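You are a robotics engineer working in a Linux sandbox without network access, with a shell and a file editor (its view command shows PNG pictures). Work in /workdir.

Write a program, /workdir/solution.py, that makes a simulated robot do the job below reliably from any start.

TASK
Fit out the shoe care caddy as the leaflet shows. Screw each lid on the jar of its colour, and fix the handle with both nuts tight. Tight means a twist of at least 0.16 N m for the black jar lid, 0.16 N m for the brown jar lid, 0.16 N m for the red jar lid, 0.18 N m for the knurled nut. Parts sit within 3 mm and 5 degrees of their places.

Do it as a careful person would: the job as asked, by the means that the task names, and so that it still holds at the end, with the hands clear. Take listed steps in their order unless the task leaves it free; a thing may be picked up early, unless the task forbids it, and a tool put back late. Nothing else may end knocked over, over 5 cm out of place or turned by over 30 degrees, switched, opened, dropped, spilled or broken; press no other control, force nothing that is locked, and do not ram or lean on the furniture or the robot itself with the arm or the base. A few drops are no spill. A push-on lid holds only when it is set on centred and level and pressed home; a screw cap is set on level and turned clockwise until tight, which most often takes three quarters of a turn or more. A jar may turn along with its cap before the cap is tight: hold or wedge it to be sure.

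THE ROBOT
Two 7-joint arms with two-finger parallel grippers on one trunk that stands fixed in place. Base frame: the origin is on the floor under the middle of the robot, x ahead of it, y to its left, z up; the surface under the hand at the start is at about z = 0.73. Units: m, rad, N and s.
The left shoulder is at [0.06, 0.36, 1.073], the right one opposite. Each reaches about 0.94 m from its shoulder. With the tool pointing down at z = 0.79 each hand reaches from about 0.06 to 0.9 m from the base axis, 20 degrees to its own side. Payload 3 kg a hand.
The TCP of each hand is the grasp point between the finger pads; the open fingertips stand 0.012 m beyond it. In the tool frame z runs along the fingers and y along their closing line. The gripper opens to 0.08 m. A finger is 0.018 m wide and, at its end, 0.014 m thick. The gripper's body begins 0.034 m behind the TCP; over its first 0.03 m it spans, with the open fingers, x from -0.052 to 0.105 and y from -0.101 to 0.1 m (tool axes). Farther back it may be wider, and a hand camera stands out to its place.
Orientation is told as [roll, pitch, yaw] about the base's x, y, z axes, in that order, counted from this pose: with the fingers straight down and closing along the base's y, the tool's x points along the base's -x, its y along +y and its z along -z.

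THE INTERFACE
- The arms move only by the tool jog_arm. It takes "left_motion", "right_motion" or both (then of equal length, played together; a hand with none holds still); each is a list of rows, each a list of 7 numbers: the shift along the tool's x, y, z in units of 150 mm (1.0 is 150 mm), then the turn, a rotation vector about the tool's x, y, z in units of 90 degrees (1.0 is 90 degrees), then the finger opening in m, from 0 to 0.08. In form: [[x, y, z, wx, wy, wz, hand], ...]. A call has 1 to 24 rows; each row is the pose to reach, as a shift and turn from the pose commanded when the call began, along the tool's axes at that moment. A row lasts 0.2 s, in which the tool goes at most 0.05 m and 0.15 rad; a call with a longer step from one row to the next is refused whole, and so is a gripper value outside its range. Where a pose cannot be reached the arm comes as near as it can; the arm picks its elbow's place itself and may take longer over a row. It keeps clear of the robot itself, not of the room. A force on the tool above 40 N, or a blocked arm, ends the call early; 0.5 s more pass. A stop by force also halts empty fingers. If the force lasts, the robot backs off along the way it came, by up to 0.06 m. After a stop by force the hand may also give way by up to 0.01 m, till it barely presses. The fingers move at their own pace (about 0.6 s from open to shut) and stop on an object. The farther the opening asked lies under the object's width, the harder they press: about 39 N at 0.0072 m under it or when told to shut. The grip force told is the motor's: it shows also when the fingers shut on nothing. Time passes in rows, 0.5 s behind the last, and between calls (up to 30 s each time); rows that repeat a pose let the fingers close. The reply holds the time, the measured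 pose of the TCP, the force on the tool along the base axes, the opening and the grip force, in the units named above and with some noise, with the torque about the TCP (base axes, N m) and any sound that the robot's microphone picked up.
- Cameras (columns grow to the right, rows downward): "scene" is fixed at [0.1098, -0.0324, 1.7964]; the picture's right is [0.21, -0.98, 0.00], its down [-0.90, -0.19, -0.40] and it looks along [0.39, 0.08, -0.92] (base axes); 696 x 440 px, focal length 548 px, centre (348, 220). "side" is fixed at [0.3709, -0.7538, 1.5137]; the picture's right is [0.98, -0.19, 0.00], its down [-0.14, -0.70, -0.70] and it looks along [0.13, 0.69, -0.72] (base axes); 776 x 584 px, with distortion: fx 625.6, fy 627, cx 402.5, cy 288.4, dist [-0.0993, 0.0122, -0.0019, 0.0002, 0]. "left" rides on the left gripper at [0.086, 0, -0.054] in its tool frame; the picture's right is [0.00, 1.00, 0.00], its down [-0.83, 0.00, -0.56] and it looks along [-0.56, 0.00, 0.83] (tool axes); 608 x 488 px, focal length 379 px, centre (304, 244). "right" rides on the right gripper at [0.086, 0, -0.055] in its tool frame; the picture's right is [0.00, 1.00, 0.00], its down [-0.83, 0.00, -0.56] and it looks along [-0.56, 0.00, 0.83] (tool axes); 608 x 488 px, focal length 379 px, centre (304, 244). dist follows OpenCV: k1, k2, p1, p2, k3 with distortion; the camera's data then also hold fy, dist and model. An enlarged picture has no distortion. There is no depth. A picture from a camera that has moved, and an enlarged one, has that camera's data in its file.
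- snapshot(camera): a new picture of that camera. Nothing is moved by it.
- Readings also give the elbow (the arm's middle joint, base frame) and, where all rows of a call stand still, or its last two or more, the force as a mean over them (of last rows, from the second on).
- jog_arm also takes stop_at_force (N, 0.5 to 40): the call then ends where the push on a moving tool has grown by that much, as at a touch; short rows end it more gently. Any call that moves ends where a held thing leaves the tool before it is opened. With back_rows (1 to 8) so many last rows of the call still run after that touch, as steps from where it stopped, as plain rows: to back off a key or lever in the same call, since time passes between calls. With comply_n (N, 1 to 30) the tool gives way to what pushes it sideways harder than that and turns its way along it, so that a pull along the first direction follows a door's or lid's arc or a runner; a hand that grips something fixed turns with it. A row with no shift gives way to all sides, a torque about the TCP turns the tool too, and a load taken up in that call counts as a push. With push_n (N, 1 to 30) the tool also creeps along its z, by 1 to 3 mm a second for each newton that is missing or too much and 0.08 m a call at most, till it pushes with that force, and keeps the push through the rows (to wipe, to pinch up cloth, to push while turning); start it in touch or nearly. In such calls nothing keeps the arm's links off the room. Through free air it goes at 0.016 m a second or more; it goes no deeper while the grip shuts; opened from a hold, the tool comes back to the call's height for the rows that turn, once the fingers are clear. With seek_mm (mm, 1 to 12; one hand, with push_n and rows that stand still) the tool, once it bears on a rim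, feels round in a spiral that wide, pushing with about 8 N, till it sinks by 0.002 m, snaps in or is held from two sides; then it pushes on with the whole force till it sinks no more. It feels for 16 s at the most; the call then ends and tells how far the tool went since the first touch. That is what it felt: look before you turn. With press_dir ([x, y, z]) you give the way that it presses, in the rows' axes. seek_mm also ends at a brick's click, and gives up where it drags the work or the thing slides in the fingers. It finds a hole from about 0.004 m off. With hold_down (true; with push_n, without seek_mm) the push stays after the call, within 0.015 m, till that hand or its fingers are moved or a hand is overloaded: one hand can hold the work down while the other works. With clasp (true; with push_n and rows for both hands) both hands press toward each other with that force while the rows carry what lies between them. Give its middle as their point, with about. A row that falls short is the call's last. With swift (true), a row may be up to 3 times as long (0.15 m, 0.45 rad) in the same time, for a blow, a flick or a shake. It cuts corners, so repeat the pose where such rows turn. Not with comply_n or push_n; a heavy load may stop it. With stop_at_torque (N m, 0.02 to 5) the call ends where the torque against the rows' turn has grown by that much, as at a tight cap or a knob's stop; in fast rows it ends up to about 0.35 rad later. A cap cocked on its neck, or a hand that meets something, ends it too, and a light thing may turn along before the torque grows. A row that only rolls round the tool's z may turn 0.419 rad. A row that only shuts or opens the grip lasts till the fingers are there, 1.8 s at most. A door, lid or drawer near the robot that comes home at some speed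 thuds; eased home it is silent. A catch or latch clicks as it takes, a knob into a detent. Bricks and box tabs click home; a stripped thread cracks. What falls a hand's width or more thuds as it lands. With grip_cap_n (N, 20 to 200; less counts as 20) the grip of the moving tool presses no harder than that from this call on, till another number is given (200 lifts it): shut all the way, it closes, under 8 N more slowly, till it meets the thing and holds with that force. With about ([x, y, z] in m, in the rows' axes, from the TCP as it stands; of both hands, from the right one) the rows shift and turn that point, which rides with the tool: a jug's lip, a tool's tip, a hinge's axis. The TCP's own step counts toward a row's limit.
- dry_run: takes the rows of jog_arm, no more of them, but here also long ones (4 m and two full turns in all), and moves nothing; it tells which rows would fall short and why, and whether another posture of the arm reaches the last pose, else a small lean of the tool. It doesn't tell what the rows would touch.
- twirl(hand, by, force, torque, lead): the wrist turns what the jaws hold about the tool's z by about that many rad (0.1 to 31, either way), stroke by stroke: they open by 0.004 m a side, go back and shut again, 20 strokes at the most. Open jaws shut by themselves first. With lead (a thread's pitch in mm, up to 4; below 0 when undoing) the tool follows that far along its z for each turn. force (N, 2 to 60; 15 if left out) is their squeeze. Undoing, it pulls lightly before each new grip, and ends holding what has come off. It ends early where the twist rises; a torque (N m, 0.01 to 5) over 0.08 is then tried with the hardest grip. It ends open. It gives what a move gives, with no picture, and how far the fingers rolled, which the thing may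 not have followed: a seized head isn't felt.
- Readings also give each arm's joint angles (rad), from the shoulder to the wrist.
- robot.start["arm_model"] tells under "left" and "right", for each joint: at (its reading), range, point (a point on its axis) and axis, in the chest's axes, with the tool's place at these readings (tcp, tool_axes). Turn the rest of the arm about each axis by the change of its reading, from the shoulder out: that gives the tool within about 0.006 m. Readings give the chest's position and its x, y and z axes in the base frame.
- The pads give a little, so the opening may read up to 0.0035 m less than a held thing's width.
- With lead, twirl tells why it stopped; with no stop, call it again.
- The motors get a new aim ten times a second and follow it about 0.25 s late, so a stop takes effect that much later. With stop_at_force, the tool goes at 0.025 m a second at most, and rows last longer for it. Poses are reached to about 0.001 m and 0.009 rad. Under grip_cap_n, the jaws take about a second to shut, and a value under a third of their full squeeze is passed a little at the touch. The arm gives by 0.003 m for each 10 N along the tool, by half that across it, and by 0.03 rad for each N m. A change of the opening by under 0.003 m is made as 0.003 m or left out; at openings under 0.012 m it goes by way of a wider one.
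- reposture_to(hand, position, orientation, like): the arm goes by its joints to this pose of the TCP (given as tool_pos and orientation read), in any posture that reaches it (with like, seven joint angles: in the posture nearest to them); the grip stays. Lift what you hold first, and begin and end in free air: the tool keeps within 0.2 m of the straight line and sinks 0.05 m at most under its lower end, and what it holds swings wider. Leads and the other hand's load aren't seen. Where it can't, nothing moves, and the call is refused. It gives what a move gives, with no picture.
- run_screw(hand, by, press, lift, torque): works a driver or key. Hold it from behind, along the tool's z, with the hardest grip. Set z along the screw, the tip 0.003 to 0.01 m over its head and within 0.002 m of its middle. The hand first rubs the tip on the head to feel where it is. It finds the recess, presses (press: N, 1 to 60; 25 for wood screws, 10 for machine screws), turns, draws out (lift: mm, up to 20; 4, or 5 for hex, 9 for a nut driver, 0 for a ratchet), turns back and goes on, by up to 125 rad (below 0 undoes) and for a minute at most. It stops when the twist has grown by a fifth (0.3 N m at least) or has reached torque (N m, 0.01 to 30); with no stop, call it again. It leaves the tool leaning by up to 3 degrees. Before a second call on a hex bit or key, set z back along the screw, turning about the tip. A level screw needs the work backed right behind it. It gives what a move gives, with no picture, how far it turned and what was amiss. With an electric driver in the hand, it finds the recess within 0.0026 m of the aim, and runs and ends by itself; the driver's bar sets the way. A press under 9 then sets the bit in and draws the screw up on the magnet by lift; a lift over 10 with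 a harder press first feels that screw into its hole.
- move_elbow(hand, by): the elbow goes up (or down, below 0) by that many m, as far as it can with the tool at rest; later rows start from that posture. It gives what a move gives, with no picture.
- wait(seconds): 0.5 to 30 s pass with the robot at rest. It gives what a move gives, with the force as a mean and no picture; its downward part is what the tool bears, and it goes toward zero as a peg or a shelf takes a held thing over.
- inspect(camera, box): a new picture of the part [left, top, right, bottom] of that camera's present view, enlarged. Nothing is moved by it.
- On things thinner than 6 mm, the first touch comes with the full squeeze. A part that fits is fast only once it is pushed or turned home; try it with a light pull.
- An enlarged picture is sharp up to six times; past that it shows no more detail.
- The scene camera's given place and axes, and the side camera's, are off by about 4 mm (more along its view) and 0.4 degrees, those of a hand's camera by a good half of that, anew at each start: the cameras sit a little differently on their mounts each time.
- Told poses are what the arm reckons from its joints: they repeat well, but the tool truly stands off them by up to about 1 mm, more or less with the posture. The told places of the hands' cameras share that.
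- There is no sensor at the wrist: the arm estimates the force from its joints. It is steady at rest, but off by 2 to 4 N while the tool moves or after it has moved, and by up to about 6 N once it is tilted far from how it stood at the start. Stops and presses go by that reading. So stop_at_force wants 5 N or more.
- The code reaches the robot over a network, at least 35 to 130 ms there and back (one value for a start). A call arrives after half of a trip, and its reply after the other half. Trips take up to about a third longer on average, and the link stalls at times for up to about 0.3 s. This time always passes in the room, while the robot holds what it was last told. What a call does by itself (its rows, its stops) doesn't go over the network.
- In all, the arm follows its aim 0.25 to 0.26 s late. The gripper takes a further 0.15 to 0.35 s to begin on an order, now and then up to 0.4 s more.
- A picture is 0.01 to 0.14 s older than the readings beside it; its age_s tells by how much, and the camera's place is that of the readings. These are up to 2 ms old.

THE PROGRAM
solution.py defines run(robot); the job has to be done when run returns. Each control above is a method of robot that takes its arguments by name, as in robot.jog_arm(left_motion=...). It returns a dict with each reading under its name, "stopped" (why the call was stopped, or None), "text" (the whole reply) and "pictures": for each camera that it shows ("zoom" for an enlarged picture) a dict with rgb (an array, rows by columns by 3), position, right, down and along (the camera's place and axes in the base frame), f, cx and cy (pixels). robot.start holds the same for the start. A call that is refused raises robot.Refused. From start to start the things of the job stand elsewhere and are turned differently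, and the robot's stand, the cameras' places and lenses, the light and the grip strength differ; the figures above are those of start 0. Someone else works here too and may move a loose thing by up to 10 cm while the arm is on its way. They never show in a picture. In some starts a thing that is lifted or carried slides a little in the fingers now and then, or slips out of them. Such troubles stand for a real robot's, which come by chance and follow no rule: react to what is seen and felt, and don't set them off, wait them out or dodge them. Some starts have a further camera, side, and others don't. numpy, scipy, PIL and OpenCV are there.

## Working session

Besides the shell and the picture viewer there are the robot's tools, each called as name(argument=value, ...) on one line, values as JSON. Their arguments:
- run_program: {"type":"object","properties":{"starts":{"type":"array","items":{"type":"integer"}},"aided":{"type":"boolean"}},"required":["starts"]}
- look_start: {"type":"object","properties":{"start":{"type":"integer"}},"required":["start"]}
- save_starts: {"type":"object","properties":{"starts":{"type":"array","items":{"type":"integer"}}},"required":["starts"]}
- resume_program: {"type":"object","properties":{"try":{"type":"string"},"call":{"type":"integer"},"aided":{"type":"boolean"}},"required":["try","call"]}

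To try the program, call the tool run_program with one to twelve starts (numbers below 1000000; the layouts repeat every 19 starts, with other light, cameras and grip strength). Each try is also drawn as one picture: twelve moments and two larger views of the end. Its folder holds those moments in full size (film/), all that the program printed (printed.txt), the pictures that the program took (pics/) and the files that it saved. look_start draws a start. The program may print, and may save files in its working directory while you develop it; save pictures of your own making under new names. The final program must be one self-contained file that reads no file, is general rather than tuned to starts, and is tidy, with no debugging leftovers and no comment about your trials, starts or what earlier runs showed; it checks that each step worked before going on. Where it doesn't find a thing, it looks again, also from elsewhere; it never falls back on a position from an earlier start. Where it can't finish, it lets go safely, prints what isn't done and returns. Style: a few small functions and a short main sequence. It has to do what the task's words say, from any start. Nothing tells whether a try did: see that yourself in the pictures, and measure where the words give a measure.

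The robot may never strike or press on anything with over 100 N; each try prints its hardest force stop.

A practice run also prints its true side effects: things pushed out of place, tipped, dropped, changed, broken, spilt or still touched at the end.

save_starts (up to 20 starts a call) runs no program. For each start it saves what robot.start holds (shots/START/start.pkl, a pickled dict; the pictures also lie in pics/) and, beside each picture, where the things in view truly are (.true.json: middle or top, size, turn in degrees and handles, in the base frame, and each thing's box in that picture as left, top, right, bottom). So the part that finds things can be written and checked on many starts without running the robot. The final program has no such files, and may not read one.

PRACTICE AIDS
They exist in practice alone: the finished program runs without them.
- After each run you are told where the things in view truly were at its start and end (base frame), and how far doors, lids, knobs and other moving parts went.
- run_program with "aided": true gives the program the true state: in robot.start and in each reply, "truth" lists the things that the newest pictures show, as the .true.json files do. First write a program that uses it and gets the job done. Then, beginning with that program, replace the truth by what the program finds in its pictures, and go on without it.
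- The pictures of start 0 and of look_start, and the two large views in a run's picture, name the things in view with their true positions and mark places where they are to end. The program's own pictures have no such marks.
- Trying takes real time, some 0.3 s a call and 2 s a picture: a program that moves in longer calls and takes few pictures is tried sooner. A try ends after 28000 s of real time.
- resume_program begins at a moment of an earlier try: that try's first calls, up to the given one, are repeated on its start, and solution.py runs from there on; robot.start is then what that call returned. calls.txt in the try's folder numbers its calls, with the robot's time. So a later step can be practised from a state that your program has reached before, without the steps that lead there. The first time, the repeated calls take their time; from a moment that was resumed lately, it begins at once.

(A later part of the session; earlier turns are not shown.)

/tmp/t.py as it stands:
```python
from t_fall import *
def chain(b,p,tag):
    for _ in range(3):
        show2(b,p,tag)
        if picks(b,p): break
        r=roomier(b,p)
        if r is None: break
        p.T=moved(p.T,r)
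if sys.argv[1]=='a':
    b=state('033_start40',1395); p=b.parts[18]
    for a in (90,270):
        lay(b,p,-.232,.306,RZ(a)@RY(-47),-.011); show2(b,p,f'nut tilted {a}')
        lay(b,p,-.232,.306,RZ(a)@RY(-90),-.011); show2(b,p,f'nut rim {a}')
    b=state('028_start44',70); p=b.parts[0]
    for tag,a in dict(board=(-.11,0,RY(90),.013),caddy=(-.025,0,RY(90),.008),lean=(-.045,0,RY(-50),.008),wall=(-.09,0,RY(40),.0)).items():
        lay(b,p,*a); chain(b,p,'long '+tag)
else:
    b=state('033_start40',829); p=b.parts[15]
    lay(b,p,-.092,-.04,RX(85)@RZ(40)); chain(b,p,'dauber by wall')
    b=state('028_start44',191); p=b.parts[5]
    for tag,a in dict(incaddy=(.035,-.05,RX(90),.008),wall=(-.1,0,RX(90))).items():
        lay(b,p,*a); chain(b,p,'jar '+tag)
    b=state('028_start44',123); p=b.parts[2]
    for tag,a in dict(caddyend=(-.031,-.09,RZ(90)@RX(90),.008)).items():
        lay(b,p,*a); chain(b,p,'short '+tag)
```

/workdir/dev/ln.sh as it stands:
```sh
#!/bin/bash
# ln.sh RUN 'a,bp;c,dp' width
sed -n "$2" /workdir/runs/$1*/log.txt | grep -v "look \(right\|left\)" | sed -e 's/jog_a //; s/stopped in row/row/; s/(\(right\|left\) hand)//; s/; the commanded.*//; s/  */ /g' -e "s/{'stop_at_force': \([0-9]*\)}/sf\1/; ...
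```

```bash
cd /workdir; dev/ln.sh 036_start103 '1,330p' 230 | grep -v "repos\|op=79\|op=80" | head -130
```

```text
REVIEW
 #898 l t=1784 [445.4 44.6 951.5] [ 0. -0. 1.1] F [0 1 0] op=36.4 
 #901 l t=1787 [524.2 91.1 950.6] [ 0. 0.5 -0. ] F [0 1 1] op=36.4 
 #904 l t=1790 [416.6 91.5 952.9] [ 0. -0. 0.] F [0 1 1] op=36.4 
 #907 l t=1794 [449.5 139.6 952.1] [ 0. -0. -1.2] F [0 0 1] op=36.4 
 #910 l t=1798 [491.9 112. 956.6] [ 0. 0.1 -2.39] F [0 1 0] op=36.4 
 fit CADDY n=5 r=2 share=0.83 [-0.4 -0.1 -0.6 2.4 1.1 0.6]
 fit LID n=5 r=6 share=0.78 [ 0.2 -0.2 0.2 -0.4 0.3 11.4]
 fit LID n=5 r=6 share=0.78 [ 0. -0.4 0.5 -14.1 10.6 27.6]
 fit LID n=5 r=6 share=0.81 [ -0.1 -0.2 0.2 -0.1 0.2 -34.7]
 fit LID n=5 r=6 share=0.83 [ -0.2 -0.3 0.6 -5.7 6.8 -28.8]
 fit LID n=5 r=6 share=0.83 [ 0. -0.2 0.1 0.1 0.1 -15. ]
 fit LID n=5 r=6 share=0.84 [ -0. -0.2 0.3 1.9 3. -18.3]
 fit SPONGE n=5 r=6 share=0.88 [ 0.1 -0.4 -0.1 1.2 -0.6 1.3]
 fit SPONGE n=5 r=6 share=0.90 [ 0.3 -0. -0.3 10.6 -7.9 3.2]
 fit BRUSH n=5 r=6 share=0.90 [-0. -0. -0.1 0.3 0.8 -0.2]
 fit BRUSH n=5 r=6 share=0.90 [-0.2 -0. -0.1 0.5 5.2 -0.1]
 fit BLOCK n=5 r=4 share=0.90 [-0.1 -0.2 0. 0.1 0.5 -0.2]
 fit DAUBER n=5 r=6 share=0.82 [ 0.1 -0.2 -0.1 0.3 -0.3 5.4]
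 fit DAUBER n=5 r=6 share=0.78 [ 1.8 0.7 -0.3 10. -21.5 15.4]
 fit DAUBER n=5 r=6 share=0.77 [ 0. -0.1 -0.1 -0.2 -0.1 -3. ]
 fit DAUBER n=5 r=6 share=0.77 [ -0.2 -0.9 -0.2 -12.7 3.2 -19.9]
 fit DAUBER n=5 r=6 share=0.74 [-0.1 -0.4 -0.1 0.2 0.1 5.5]
 fit DAUBER n=5 r=6 share=0.71 [ -0. -0.5 0.5 -10.9 2.1 -8.4]
 review long divider [ 0. 0.3 -0.1] [ 0. -0.1 -0.1]
 review short divider [-1.6 0.5 -0.1] [ 0. -0. 0.2]
 review short divider [-0.3 -0. 0.4] [-0.1 -0.1 -0.2]
 review short divider [-0.3 0.4 0.1] [ 0.1 -0.1 0.3]
 review black jar [-0.3 0.6 0.4] [-0.1 -0.1 0. ]
 review brown jar [-0.3 0.3 0.5] [-0.1 -0. 0. ]
 review red jar [0.4 0. 0.2] [-0.2 -0.2 0. ]
 review black lid [-0.5 0.8 -0.1] [ 0. -0. 0.]
 review brown lid [-0.3 -0.5 0. ] [ 0. -0. 0.]
 review red lid [ 0.4 0.1 -0. ] [-0. -0. 0.]
 review sponge [-0.3 1.4 0.6] [ 0. 0.1 -0.4]
 review brush [-0.4 -1.1 -0.3] [ 0.1 0. -0.3]
 review dauber block [ 0. 0.1 -0.3] [-0.1 -0. -0.6]
 review black dauber [ 0.6 0.5 -0.3] [-0. 0. 0.]
 review brown dauber [-0.5 0.4 -0.4] [ 0. 0. -0.]
 review red dauber [-1.1 0.3 -0.1] [-0. -0. 0.]
 review handle [ 0.2 -0.1 0.2] [-0. -0. 0.]
 review nut [-0.3 0. 0.3] [-0.1 -0.1 0. ]
STATE 911 handle
## handle: 0.3 mm and 0.0 degrees off its place
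STATE 911 nut
## nut: 0.4 mm and 0.2 degrees off its place
STATE 911 nut
 #913 l t=1806 [271.5 437.7 949.7] [0. 0.24 1.1 ] F [0 1 0] op=36.4 
 #916 l t=1809 [322.1 431.5 949.6] [0. 0.5 0.01] F [0 1 1] op=36.4 
 #919 l t=1812 [275.4 431.2 949.7] [-0. 0.25 -0. ] F [0 0 0] op=36.4 
 #922 l t=1816 [299.9 347.8 949.2] [ 0. 0.7 -1.2] F [0 0 0] op=36.4 
 #925 l t=1821 [300.4 460.6 991.7] [-0. 0.1 -2.4] F [1 1 0] op=36.4 
 fit CADDY n=5 r=2 share=0.79 [ 0.7 -0.6 0.5 0.8 -0. 2.4]
 locate nut 0.45 [-233. 367. -2.] [0.07 0.24 0.97] 4s
 spot nut guess [-230. 367.] reach 0.07 but [] -> 0.61 [-230. 368. 1.] [ 0.91 -0.41 0.06] 17s
 fit CADDY n=10 r=2 share=0.84 [-0.8 0.6 -0.5 0.1 0.7 -3.5]
 locate nut 0.46 [-233. 368. -4.] [-0.19 0.08 0.98] 8s
 spot nut guess [-230. 367.] reach 1.00 but [] -> 0.63 [-231. 368. -0.] [ 0.49 -0.87 0.05] 25s
 fit CADDY n=5 r=2 share=0.79 [ 0.4 -0.8 0.4 0.5 -0.3 1.6]
 locate nut 0.44 [-234. 367. -3.] [0.09 0.29 0.95] 4s
 spot nut guess [-231. 368.] reach 0.07 but [] -> 0.62 [-230. 368. 2.] [ 0.98 -0.18 0.02] 20s
== nut left pass cost=8.8 hold=1.43 w=0.025 take [ -230. 369. 13. -418. -298. -2997.] put False 19s
 #973 l t=1960 [300.4 461.4 992.4] [-0. 0.1 -2.4] F [0 1 1] op=33.0 
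 #975 l t=1964 [270.3 484.7 865.8] [ 0.19 -0.29 -3.06] F [-1 0 1] op=33.0 
 #977 l t=1966 [254.6 473. 809.9] [ 0.18 -0.29 -3.06] F [0 0 0] op=33.0 
 fit NUT n=2 r=6 share=0.73 [ 0.8 2.3 -0. 0. -0.2 17.1]
 fit NUT n=2 r=6 share=0.77 [ 0.2 2.1 -0.1 13.6 -56.3 21. ]
 #979 l t=1971 [239.6 463. 753. ] [ 0.19 -0.28 -3.05] F [0 0 1] op=33.0 sf8 
 #980 l t=1972 [239.8 463.1 753.5] [ 0.19 -0.28 -3.05] F [0 0 4] op=23.2 
 fit NUT n=1 r=2 share=0.48 [-0.5 -0.4 -0.3 0.3 0.2 0.2]
 fit NUT n=1 r=6 share=0.56 [ 4.5 -0.4 -4.7 0.5 106.7 -4.1]
 arch z [ 58. 58. 58. 60. 137. 156. 238.]
 #982 l t=1976 [239.8 462.8 753.5] [ 0.19 -0.28 -3.05] F [0 0 7] op=23.2 row 1 : the arm was blocked (arm near the robot's body)
## the nut did not get there: row 1 : the arm was blocked (arm near the robot's body)
 #984 l t=1978 [239.9 463.1 753.4] [ 0.19 -0.28 -3.05] F [1 1 1] op=23.2 
 arch z [ 58. 58. 59. 93. 161. 129. 58.]
 #985 l t=1980 [239.8 463. 753.3] [ 0.19 -0.28 -3.05] F [ 0 -1 4] op=23.2 row 1 : the arm was blocked (arm near the robot's body)
 #986 l t=1981 [239.9 463. 753.4] [ 0.19 -0.28 -3.05] F [1 1 0] op=31.1 
 #987 l t=1984 [255.1 475.6 810.4] [ 0.2 -0.28 -3.06] F [ 0 0 -1] op=31.1 sf15 
 #988 l t=1986 [255.9 474.9 968.5] [ 0.19 -0.28 -3.06] F [0 1 0] op=31.1 
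 #990 l t=1992 [270.8 438.1 950.2] [0. 0.25 1.1 ] F [0 1 1] op=31.1 
 #993 l t=1995 [322. 431.2 949.7] [-0. 0.5 0. ] F [-1 1 0] op=31.1 
 #996 l t=1998 [275.7 431.2 949.9] [-0. 0.25 0. ] F [0 0 0] op=31.1 
 #999 l t=2001 [300.5 347.2 950.1] [-0. 0.7 -1.2] F [-1 1 0] op=31.1 
 #1002 l t=2007 [300.4 461. 991.8] [ 0. 0.1 -2.4] F [0 1 0] op=31.1 
 fit CADDY n=5 r=2 share=0.77 [-0.2 -0.4 0.4 -1. -0.7 -3.2]
 locate nut 0.45 [-234. 364. -1.] [0.12 0.3 0.95] 4s
 spot nut guess [-223. 372.] reach 0.07 but [] -> 0.62 [-230. 365. 1.] [-0.82 -0.57 0.02] 19s
 fit CADDY n=10 r=2 share=0.85 [-0.1 1.4 -0.7 0.4 1. 2.1]
 locate nut 0.46 [-233. 366. -5.] [-0. 0.23 0.97] 8s
 spot nut guess [-223. 372.] reach 1.00 but [] -> 0.61 [-231. 366. 0.] [ 0.96 -0.26 0.08] 28s
 fit CADDY n=5 r=2 share=0.84 [ 0.5 -0.8 0.4 0.4 -0.3 1.9]
 locate nut 0.44 [-233. 364. -2.] [-0.07 0.25 0.96] 5s
 spot nut guess [-231. 366.] reach 0.07 but [] -> 0.64 [-230. 365. 1.] [-0.32 -0.95 0.06] 20s
== nut left pass cost=9.5 hold=1.85 w=0.025 take [-230. 366. 15. -117. 839. 102.] put False 25s
 #1050 l t=2151 [300.3 461.3 992.6] [-0. 0.1 -2.4] F [-1 0 0] op=32.8 
 #1052 l t=2158 [325.5 472.4 835.1] [-0.1 0.84 0.06] F [-1 1 0] op=32.8 
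 #1054 l t=2159 [282.7 465.8 796. ] [-0.1 0.84 0.07] F [-1 1 1] op=32.8 
 fit NUT n=2 r=6 share=0.67 [ 0.1 0.7 -0. 0. -0.4 -12.2]
 fit NUT n=2 r=6 share=0.65 [ -1.5 0.5 -3.5 -4.1 40.3 -18.8]
 #1056 l t=2163 [238.1 458.2 756.1] [-0.1 0.84 0.05] F [-2 0 1] op=32.8 sf8 
 #1057 l t=2164 [238.1 458.2 756.1] [-0.1 0.84 0.05] F [-2 0 1] op=23.0 
 fit NUT n=1 r=2 share=0.63 [ 0.8 -0.2 0.3 -0. -1.1 0.3]
 fit NUT n=1 r=6 share=0.72 [ -4.1 0. 2.2 1.9 -134.8 -1.6]
 arch z [ 58. 58. 58. 134. 151. 155. 238.]
 #1059 l t=2173 [402.6 196.9 925.3] [0.53 0.88 1.82] F [-2 0 0] op=23.0 
 #1060 l t=2176 [ 367.9 98. 1006.5] [1.06 0.97 2.54] F [-1 0 -1] op=23.0 
 #1062 l t=2177 [ 367.8 98. 1006.3] [1.07 0.96 2.55] F [-1 0 -1] op=23.0 
 fit NUT n=1 r=2 share=0.68 [-0.2 0.2 0. -0.2 -0.6 -0.1]
 fit NUT n=1 r=6 share=0.69 [-0.5 0.3 0.3 -4.7 -1.2 0.9]
 #1064 r t=2179 [ 330.3 -660.1 1120.4] [0. 0. 0.] F [-2 1 0] op=39.5 
 #1066 r t=2183 [ 379.7 -31.9 1026.6] [ 1.25 0.52 -0. ] F [-1 3 2] op=39.5 
 #1068 r t=2184 [ 369. 25.1 1009.8] [1.25 0.53 0.01] F [-3 2 0] op=39.5 
 fit NUT n=2 r=6 share=0.41 [ 3.5 6.4 0.1 0. -0. -5.9]
 fit NUT n=2 r=6 share=0.76 [ 1.3 1.3 4.4 -42.4 -6. 27.2]
 #1070 r t=2188 [361.8 82.6 997.7] [1.2 0.52 0. ] F [-4 1 -2] op=39.5 sf8 
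 #1071 r t=2190 [361.8 82.6 997.8] [1.19 0.52 0. ] F [-4 2 -1] op=23.5 
 fit NUT n=1 r=2 share=0.79 [-0. -0.1 -0.5 0.7 -0.9 -0. ]
 fit NUT n=1 r=6 share=0.83 [ 1. -0.3 -1.1 12.3 1.1 -0. ]
 #1073 l t=2192 [ 367.9 98. 1006.2] [1.08 0.96 2.55] F [-1 0 -1] op=31.9 
 #1074 l t=2193 [ 387.8 211.7 1039.4] [1.08 0.96 2.56] F [-3 0 0] op=31.9 
 arch z [242. 176. 175. 163. 162. 162. 164.]
 #1078 r t=2204 [381.1 15.4 922.1] [ 0.43 -0.55 1.4 ] F [-2 1 0] op=23.2 
 #1079 r t=2209 [461.8 -48.3 922.6] [-0.05 -0.02 -2.79] F [-1 1 1] op=23.2 
 #1080 r t=2211 [469.2 -51.1 922.4] [ 0. 0. -2.62] F [-1 1 0] op=23.2 
 #1082 r t=2212 [469.3 -51.2 922.3] [-0.01 0. -2.62] F [0 0 0] op=23.2 
 fit NUT n=1 r=2 share=0.81 [ 0.3 -0.1 -0.3 0.7 -1.4 -0. ]
 fit NUT n=1 r=6 share=0.85 [ 0.7 -0.3 -0.6 11.9 -3.7 0.1]
 fit CADDY n=2 r=2 share=0.76 [-0.7 1.3 0. -0.7 -0.2 -7.4]
 #1084 r t=2213 [467.8 -49.8 922. ] [-0.01 0. -2.62] F [ 0 -1 0] op=23.2 
```

```bash
cd /workdir; ls; ls dev | head -80; cat dev/resume.txt; cat dev/mk.sh; wc -l src/*.py
```

```text
__pycache__
dev
pics
runs
shots
solution.py
src
start0
truth_all.txt
ba.py
ba_caddy.py
ba_caddy2.py
ba_caddy3.py
board.py
cache_0.pkl
cache_1.pkl
cache_10.pkl
cache_11.pkl
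cache_13.pkl
cache_14.pkl
cache_15.pkl
cache_16.pkl
cache_17.pkl
cache_2.pkl
cache_3.pkl
cache_4.pkl
cache_5.pkl
cache_6.pkl
cache_7.pkl
cache_8.pkl
cache_9.pkl
dims.py
dims2.py
dims3.py
dims4.py
dims5.py
dims6.py
drop.txt
e_cal.pkl
e_right0.npy
ed.py
fing.py
geo.py
grid.py
lab.py
lg.sh
lib0.py
ln.sh
lsq.py
mk.sh
mount.py
mount2.py
new_find.py
pics.py
resume.txt
sheet.py
spread.py
t1.py
t_arch.py
t_caddy.py
t_cal.py
t_case.py
t_close.py
t_col.py
t_fall.py
t_find.py
t_find2.py
t_find3.py
t_find4.py
t_ik.py
t_nut.py
t_nut2.py
t_plan.py
t_route.py
t_show.py
t_spot.py
t_surv.py
tail_cal.py
tail_data.py
tail_drop.py
tail_log.py
tail_skip.py
tail_survey.py
tail_sv2.py
tail_x0.py
tail_x1.py
tail_x2.py
tail_x3.py
035_start103/st/896.pkl
#!/bin/bash
cd /workdir; cat src/*.py $(for t in "$@"; do echo dev/tail_$t.py; done) > solution.py; python3 -m py_compile solution.py && echo ok
  174 src/a_arm.py
  115 src/b_shapes.py
  120 src/c_parts.py
  119 src/d_vision.py
  108 src/e_hand.py
  262 src/f_find.py
  219 src/g_plan.py
  207 src/h_bench.py
  377 src/i_steps.py
 1701 total
```

```bash
cd /workdir; rm dev/resume.txt; dev/mk.sh log; cat dev/tail_log.py; cat src/a_arm.py src/b_shapes.py
```

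```text
ok


# ---- dev logging
import pickle, time, os, traceback, builtins
np.set_printoptions(precision=4,suppress=True,linewidth=220)
_LOG=open('log.txt','w'); _B=[None]; _N=[0]
def log(*a): builtins.print(*a,file=_LOG,flush=True)
def print(*a): log('##',*a)
def err(A,B): return np.r_[(A[:3,3]-B[:3,3])*1000,turn_of(A[:3,:3]@B[:3,:3].T)*1000].round(1)
_NAMES={id(v):k for k,v in list(globals().items()) if isinstance(v,Shape)}
_Q=[0]; _fit=fit
def fit(shape,guess,views,reach,*a,**k):
    T,sh=_fit(shape,guess,views,reach,*a,**k)
    if not _Q[0]: log(f'   fit {_NAMES[id(shape)]} n={len(views)} r={reach*1000:.0f} share={sh:.2f}',err(T,guess))
    return T,sh
_locate=locate
def locate(part,sweep,others):
    _Q[0]+=1; t=time.process_time(); r=_locate(part,sweep,others); _Q[0]-=1
    log(f'  locate {part.name} {r[0]:.2f}',r[1] is not None and (place(inv(_B[0].board)@r[1],part.shape.middle)*1000).round(),r[1] is not None and r[1][:3,2].round(2),f'{time.process_time()-t:.0f}s'); return r
_route=route
def route(bench,part):
    t=time.process_time(); w,d=_route(bench,part); Z=pose(bench.board[:3,3],DOWN)
    log(f'== {part.name} {w.hand and w.hand.side} {d} cost={w.cost:.1f}',*([f'hold={w.hold.cost:.2f} w={w.hold.width} take',err(w.take,Z).round(),'put',w.put is not None and err(w.put,Z).round()] if w.hand else []),f'{time.process_time()-t:.0f}s'); return w,d
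class _Robot:
    def __init__(s,r): s.r=r; s.start=r.start; s.Refused=r.Refused
    def __getattr__(s,k):
        def call(**a):
            _N[0]+=1
            try: r=getattr(s.r,k)(**a)
            except s.Refused as e: log('  REFUSED',k,e); raise
            if k=='snapshot': log(f' #{_N[0]} look {a["camera"]}'); return r
            h=a.get('hand') or ('left' if 'left_motion' in a else 'right'); opts={x:y for x,y in a.items() if x in('push_n','stop_at_force','by','seek_mm')}
            snd=[l for l in r['text'].split('\n') if l.startswith(('sound','heard','micro'))]
            log(f' #{_N[0]} {k[:5]} {h[0]} t={r["clock"]:.0f}',(np.array(r[h+'_tool_pos'])*1000).round(1),np.round(r[h+'_orientation'],2),'F',np.round(r[h+'_force']).astype(int),*(['Tz',r[h+'_wrist_torque'][2]] if 'stop_at_torque' in a or k=='twirl' else []),f'op={r[h+"_opening"]*1000:.1f}',opts or '',(r['stopped'] or '')[:110],*snd)
            return r
        return call
_init=Bench.__init__
def _newinit(self,robot): _init(self,robot); _B[0]=self; self.reviewed=False
Bench.__init__=_newinit
def _save():
    b=_B[0]; os.makedirs('st',exist_ok=True)
    pickle.dump(dict(board=b.board,caddy=b.caddy,hands=[(h.correction,h.wood) for h in b.hands],parts=[(p.T,p.sure,p.inside) for p in b.parts],model=b.robot.start['arm_model']),open(f'st/{_N[0]}.pkl','wb'))
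_fit_in=fit_in
def fit_in(bench,part):
    if part.inside and RESUME and not bench.reviewed: return
    _save(); log(f'STATE {_N[0]} {part.name}'); _fit_in(bench,part)
RESUME=open('/workdir/dev/resume.txt').read().strip() if os.path.exists('/workdir/dev/resume.txt') else ''
_run=run
def run(robot):
    t=time.time()
    if RESUME:
        st=pickle.load(open(f'/workdir/runs/{RESUME}','rb')); robot.start.setdefault('arm_model',st['model']); _N[0]=int(os.path.basename(RESUME)[:-4])
        def survey(b):
            b.board,b.caddy=st['board'],st['caddy']
            for h,(c,w) in zip(b.hands,st['hands']): h.correction,h.wood=c,w; h.jaws=min(round(h.opening,3),.08)
            for p,x in zip(b.parts,st['parts']): p.T,p.sure,p.inside=x
            import glob; fs=sorted(glob.glob(f'/workdir/runs/{os.path.dirname(RESUME)}/views_*.pkl'),key=lambda f:int(f.split('_')[-1][:-4]))[:4]
            for k,f in enumerate(fs): b.hands[k//2].surveyed+=[_unpack(d,b.board) for d in pickle.load(open(f,'rb'))[1]]
        Bench.survey=survey
    try: _run(_Robot(robot))
    except Exception: log(traceback.format_exc()); builtins.print(traceback.format_exc()[-600:])
    _LOG.close(); L=[l[3:].strip() for l in open('log.txt') if l.startswith('##')]
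    builtins.print(f'{time.time()-t:.0f}s;',' | '.join(l.replace(' mm and ','/').replace(' degrees off its place','')[:90] for l in L))
_gaze=gaze
def gaze(b,h,p):
    r=_gaze(b,h,p); log(f'   height {r*1000:.1f}'); return r

def _pack(v): return dict(told=v.told,T=v.T,f=v.f,centre=v.centre,wood=v.wood,jpg=cv2.imencode('.jpg',v.levels[0].clip(0,255).astype(np.uint8),[cv2.IMWRITE_JPEG_QUALITY,97])[1],fing=v.screens[0][1],op=round(2000*v.screens[0][0].solids[0].corners[:,1].max()/-1))
_look_at=Bench.look_at
def _new_look_at(self,x,y,d,hand=None):
    vs=_look_at(self,x,y,d,hand); _save(); pickle.dump(((x,y,d),[_pack(v) for v in vs]),open(f'st/views_{_N[0]}.pkl','wb')); return vs
Bench.look_at=_new_look_at
_cal=Bench.calibrate
def _new_cal(self,hand):
    vs=_cal(self,hand); os.makedirs('st',exist_ok=True); pickle.dump((None,[_pack(v) for v in vs]),open(f'st/views_{_N[0]}.pkl','wb')); return vs
Bench.calibrate=_new_cal
_nudge=nudge
def nudge(b,p):
    s,w=b.miss(p); print('nudge',(s*1000).round(1),np.degrees(w).round(1)); _nudge(b,p)
_review=Bench.review
def _new_review(self):
    log('REVIEW'); _review(self); self.reviewed=True
    for p in self.parts:
        if p.inside: log('   review',p.name,(self.miss(p)[0]*1000).round(1),np.degrees(self.miss(p)[1]).round(1))
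Bench.review=_new_review
_again=Hand.look_again
def _new_again(self):
    vs=_again(self); _save(); pickle.dump(('again',[_pack(v) for v in vs]),open(f'st/views_{_N[0]}.pkl','wb')); return vs
Hand.look_again=_new_again
_spot=Bench.spot
def _new_spot(self,part,views,guess,reach,*but):
    _Q[0]+=1; t=time.process_time(); r=_spot(self,part,views,guess,reach,*but); _Q[0]-=1
    log(f'  spot {part.name} guess',(self.on_board(part,guess)*1000).round(),f'reach {reach:.2f} but',[p.name for p in but],f'-> {r[0]:.2f}',(place(inv(self.board)@r[1],part.shape.middle)*1000).round(),(self.board[:3,:3].T@r[1][:3,:3])[2].round(2),f'{time.process_time()-t:.0f}s'); return r
Bench.spot=_new_spot
_strayed=Bench.strayed
def _new_strayed(self,*a):
    _Q[0]+=1; r=_strayed(self,*a); _Q[0]-=1; return r
Bench.strayed=_new_strayed
_arch=arch
def arch(b,h,p,goal):
    path=_arch(b,h,p,goal); log('   arch z',np.array([place(T@h.held,p.shape.cloud)[:,2].min()-b.board[2,3] for T in path[::4]]).round(3)*1000); return path
def _unpack(d,board):
    v=View.__new__(View); v.told,v.T,v.f,v.centre,v.wood=d['told'],d['T'],d['f'],d['centre'],d['wood']
    im=cv2.imdecode(d['jpg'],1).astype(np.float32); v.levels=[im]; v.size=np.array(im.shape[1::-1]); v.former=None
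    v.screens=[(fingers(abs(d['op'])),d['fing']),(RACKS,board)]; return v
import collections
import contextlib
import copy
import functools
import itertools

import cv2
import numpy as np
from scipy.ndimage import maximum_filter
from scipy.optimize import least_squares
from scipy.spatial.transform import Rotation

UP = np.array([0.0, 0.0, 1.0])
DOWN = np.diag([-1.0, 1.0, -1.0])
TOP = 0.741


class Trouble(Exception):
    """A step did not work out."""


def first(items):
    return items[0]


def turn(vector):
    return cv2.Rodrigues(np.asarray(vector, float))[0]


def turn_of(matrix):
    return Rotation.from_matrix(matrix).as_rotvec()


def unit(v):
    return v / np.maximum(np.linalg.norm(v, axis=-1, keepdims=True), 1e-12)


def pose(position, rotation=np.eye(3)):
    T = np.eye(4)
    T[:3, :3], T[:3, 3] = rotation, position
    return T


def place(T, points):
    return np.asarray(points, float) @ T[:3, :3].T + T[:3, 3]


def inv(T):
    return pose(-T[:3, :3].T @ T[:3, 3], T[:3, :3].T)


def moved(T, shift):
    return pose(T[:3, 3] + shift, T[:3, :3])


def about(point, vector):
    """The motion that turns things about a point."""
    return pose(point - turn(vector) @ point, turn(vector))


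def tilt(T):
    return np.arccos(np.clip(T[2, 2], -1, 1))


def levelled(T, point):
    """The pose set upright, turned about one of its own points."""
    return about(place(T, point), unit(np.cross(T[:3, 2], UP)) * tilt(T)) @ T


def heading(T):
    """The yaw of a tool pose."""
    return np.arctan2(-T[0, 1], T[1, 1])


def downward(yaw, pitch=0.0):
    """Tool axes with the fingers down; pitch turns the camera's view towards the vertical."""
    return turn(UP * yaw) @ turn([0, pitch, 0]) @ DOWN


class Arm:
    def __init__(self, robot, side):
        self.robot, self.side = robot, side
        model = robot.start["arm_model"][side]
        chest = pose(robot.start["chest position"], np.array(robot.start["chest axes"]).T)
        self.q0, self.range = np.array(model["at"]), np.array(model["range"])
        self.points = place(chest, model["point"])
        self.axes = unit(np.array(model["axis"]) @ chest[:3, :3].T)
        self.tool0 = chest @ pose(model["tcp"], np.array(model["tool_axes"]).T)
        self.sign = np.sign(self.axes[0, 2])
        self.jaws, self.offset = 0.08, np.eye(4)
        self.read(robot.start)

    def read(self, reply):
        self.reply = reply
        angles = Rotation.from_euler("xyz", reply[self.side + "_orientation"])
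        self.told = pose(reply[self.side + "_tool_pos"], angles.as_matrix() @ DOWN)
        self.T = self.aim = self.told @ self.offset
        self.q = np.array(reply[self.side + "_joint angles"])
        self.opening = reply[self.side + "_opening"]
        self.force = np.array(reply[self.side + "_force"])
        return reply

    def chain(self, q):
        T, points, axes = np.eye(4), [], []
        for point, axis, angle in zip(self.points, self.axes, q - self.q0):
            points.append(place(T, point))
            axes.append(T[:3, :3] @ axis)
            R = turn(axis * angle)
            T = T @ pose(point - R @ point, R)
        return T @ self.tool0, np.array(points), np.array(axes)

    def posture(self, goal):
        """Joint angles for a tool pose and how awkward they are (inf: out of reach).

        The elbow stays up; where the arm has to fold too far, it swings to the robot's right."""
        offset = goal[:3, 3] - self.points[0]
        if np.linalg.norm(offset - 0.21 * goal[:3, 2]) > 0.81:
            return self.q, np.inf
        bearing = np.arctan2(offset[1], offset[0])
        low, high = self.range[:, 0] + 0.12, self.range[:, 1] - 0.12
        low[3], high[3] = 0.6, self.range[3, 1] - 0.03
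        roll = (self.sign * (bearing - heading(goal)) - low[6] + 0.28) % (2 * np.pi) + low[6] - 0.28
        near = np.clip((0.32 - np.hypot(*offset[:2])) / 0.1, 0, 1)
        rest = np.array([self.sign * bearing, 0.0, 0.0, 2.2, 0.0, 1.0, roll])
        rest += near * np.array([0.6 * self.sign, -0.9, -0.8 * self.sign, 0.5, -0.6 * self.sign, 0, 0])
        weight = np.array([0.3, 0.02, 1.0, 0.02, 0.5, 0.02, 0.02])

        def misses(q):
            T = self.chain(q)[0]
            return np.r_[300 * (T[:3, 3] - goal[:3, 3]), 100 * turn_of(T[:3, :3] @ goal[:3, :3].T), weight * (q - rest)]

        def slopes(q):
            T, points, axes = self.chain(q)
            return np.vstack([300 * np.cross(axes, T[:3, 3] - points).T, 100 * axes.T, np.diag(weight)])

        fit = least_squares(misses, np.clip(rest, low + 0.01, high - 0.01), slopes, bounds=(low, high), max_nfev=60)
        if np.linalg.norm(fit.fun[:6]) > 0.3:
            return fit.x, np.inf
        room = np.minimum(fit.x - low, high - fit.x)
        return fit.x, np.linalg.norm(fit.fun[6:]) + np.sum(np.clip(0.25 - room, 0, None)) + near + 3 * max(abs(fit.x[2]) - 0.9, 0)

    def jog(self, goals, jaws=None, step=0.04, angle=0.14, rest=0, exact=False, **options):
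        """Straight moves through tool poses, with one opening or one for each; returns why the arm stopped, if it did.

        The moves count from where the tool is; if `exact`, from where it was told to be, which differs under load."""
        goals = np.reshape(goals, (-1, 4, 4))
        path = [(self.aim if exact else self.T, self.jaws)]
        for goal, self.jaws in zip(goals, np.broadcast_to(self.jaws if jaws is None else jaws, len(goals)).tolist()):
            start = path[-1][0]
            shift, swing = goal[:3, 3] - start[:3, 3], turn_of(goal[:3, :3] @ start[:3, :3].T)
            count = int(np.ceil(max(np.linalg.norm(shift) / step, np.linalg.norm(swing) / angle, 1)))
            path += [(pose(start[:3, 3] + shift * s, turn(swing * s) @ start[:3, :3]), self.jaws) for s in np.arange(1, count + 1) / count]
        path += [path[-1]] * rest
        aim = self.aim @ inv(path[0][0]) @ path[-1][0]
        for begin in range(0, len(path) - 1, 24):
            rows = [(inv(path[begin][0]) @ T, opening) for T, opening in path[begin + 1:begin + 25]]
            rows = [[*(T[:3, 3] / 0.15).tolist(), *(turn_of(T[:3, :3]) / (np.pi / 2)).tolist(), opening] for T, opening in rows]
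            if self.read(self.robot.jog_arm(**{self.side + "_motion": rows}, **options))["stopped"]:
                return self.reply["stopped"]
        self.aim = pose(aim[:3, 3], turn(turn_of(aim[:3, :3])))
        return None

    def swing(self, goal):
        """Go to a pose in free air by the joints, ending in the planned posture."""
        q, cost = self.posture(goal)
        if not np.isfinite(cost):
            raise Trouble(f"the {self.side} hand cannot reach {goal[:3, 3].round(3)}")
        angles = Rotation.from_matrix(goal[:3, :3] @ DOWN).as_euler("xyz")
        self.read(self.robot.reposture_to(hand=self.side, position=goal[:3, 3].tolist(), orientation=angles.tolist(), like=q.tolist()))

    def arc(self, goal):
        """Tool poses from here to a goal, the way round that the joints allow."""
        end = self.posture(goal)[0]
        return [self.T, *(self.chain(self.q + share * (end - self.q))[0] for share in np.arange(1, 24) / 24), goal]


# ---------------------------------------------------------------- shapes (mm in, metres out)

def outline(length, width, radius=0.0):
    """A rectangle with rounded corners, anticlockwise; with the full radius, a circle."""
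    count = 1 if radius == 0 else 12 if radius > 23 else 8 if radius > 7 else 4
    angles = (np.arange(4 * count) + 0.5) * np.pi / (2 * count)
    ways = np.c_[np.cos(angles), np.sin(angles)]
    return np.sign(ways) * [length / 2 - radius, width / 2 - radius] + ways * radius / np.cos(np.pi / (4 * count))


def disc(diameter):
    return outline(diameter, diameter, diameter / 2)


def at_height(points, z, at=(0, 0)):
    return np.c_[points + at, np.full(len(points), z)] / 1000


class Solid:
    """A convex body through outlines that lie one over the other."""

    def __init__(self, *levels):
        after = np.roll(np.arange(len(levels[0])), -1)
        bands = [unit(np.cross(low[after] - low, high - low)) for low, high in zip(levels, levels[1:])]
        faces = [np.tile(-UP, (len(after), 1)), *bands, np.tile(UP, (len(after), 1))]
        self.corners = np.vstack(levels)
        self.normals = np.unique(np.vstack(faces).round(5), axis=0)
        self.offsets = (self.corners @ self.normals.T).max(0)
        self.middle = self.corners.mean(0)
        self.radius = np.linalg.norm(self.corners - self.middle, axis=1).max()
        self.edges = [edge for level, under, over in zip(levels, faces, faces[1:]) for edge in zip(level, level[after], under, over)]
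        self.edges += [edge for low, high, band in zip(levels, levels[1:], bands)
                       for edge in zip(low[after], high[after], band, band[after])]

    def distance(self, points):
        return (points @ self.normals.T - self.offsets).max(-1)

    def hides(self, points, eye):
        depth = points @ self.normals.T - self.offsets + 0.0002
        slope = (eye - points) @ self.normals.T
        cross = -depth / np.where(np.abs(slope) < 1e-9, 1e-9, slope)
        enter, leave = np.where(slope < -1e-9, cross, 0).max(1), np.where(slope >= -1e-9, cross, 1).min(1)
        return np.maximum(enter, 0) < np.minimum(leave, 1)


def prism(low, z0, z1, at=(0, 0), high=None):
    return Solid(at_height(low, z0, at), at_height(low if high is None else high, z1, at))


def turned(*profile):
    """A round body from pairs of diameter and height."""
    return Solid(*(at_height(disc(profile[1][0]) * diameter / profile[1][0], z) for diameter, z in profile))


def box(x0, x1, y0, y1, z0, z1):
    return prism(outline(abs(x1 - x0), abs(y1 - y0)), z0, z1, ((x0 + x1) / 2, (y0 + y1) / 2))


def ring(points, z, at=(0, 0), facing=1):
    """A line drawn on a face that looks up (1), down (-1) or outwards (0)."""
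    corners = at_height(points, z, at)
    ends = np.roll(corners, -1, 0)
    normals = unit(np.cross(ends - corners, UP)) if facing == 0 else np.tile(UP * facing, (len(corners), 1))
    return list(zip(corners, ends, normals, normals))


class Shape:
    """Solids and the points along their edges. `plain` solids hide and obstruct, but show no clean edge.

    Its colour is taken at the `crown`: the middle of its top, or so many mm `under` that."""

    def __init__(self, solids, rings=(), plain=(), spacing=0.003, under=0):
        self.solids = [*solids, *plain]
        rows = []
        for owner, edges in [(solid, solid.edges) for solid in self.solids] + [(None, line) for line in rings]:
            for a, b, one, other in edges:
                count = max(1, round(np.linalg.norm(b - a) / spacing))
                points = a + (np.arange(count)[:, None] + 0.5) / count * (b - a)
                clean = np.full(count, owner not in plain and np.linalg.norm(b - a) > 0.0005)
                for solid in solids:
                    clean &= (solid.distance(points) > 0.00005) | (solid is owner) | (owner is None)
                rows.append(np.c_[points, np.tile(np.r_[unit(b - a), one, other], (count, 1)), clean])
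        rows = np.vstack(rows)
        corners = np.vstack([solid.corners for solid in self.solids])
        self.cloud = np.vstack([corners, rows[np.unique((rows[:, :3] / 0.004).round(), axis=0, return_index=True)[1], :3]])
        self.points, self.tangents, self.one, self.other = np.split(rows[rows[:, 12] > 0, :12], 4, axis=1)
        self.sharp = np.sum(self.one * self.other, 1) < 0.85
        self.sharp |= np.all(self.one == self.other, 1)
        self.low, self.high = corners.min(0), corners.max(0)
        self.middle = (self.low + self.high) / 2
        self.radius = np.linalg.norm(corners - self.middle, axis=1).max()
        self.core = np.array([solid.middle for solid in self.solids])
        self.top = self.cloud[self.cloud[:, 2] > self.high[2] - 0.001]
        self.crown = at_height(disc(14 - under), 1000 * self.high[2] - under)[::2]

    def gap(self, points, limit):
        """How far the nearest of the points stays outside, up to `limit`."""
        points = points[np.all((points > self.low - limit) & (points < self.high + limit), 1)]
        return min([limit] + [solid.distance(points).min() for solid in self.solids if len(points)])

    def hides(self, points, eye):
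        hidden = np.zeros(len(points), bool)
        rays = unit(points - eye)
        for solid in self.solids:
            near = ~hidden & (np.linalg.norm(np.cross(rays, solid.middle - eye), axis=1) < solid.radius)
            hidden[near] = solid.hides(points[near], eye)
        return hidden

    def contour(self, eye):
        """Indices of the edge points that show from a place given in the shape's own frame."""
        one, other = (np.sum(normals * (eye - self.points), 1) > 0 for normals in (self.one, self.other))
        index = np.flatnonzero((one != other) | (one & self.sharp))
        return index[~self.hides(self.points[index], eye)]
```

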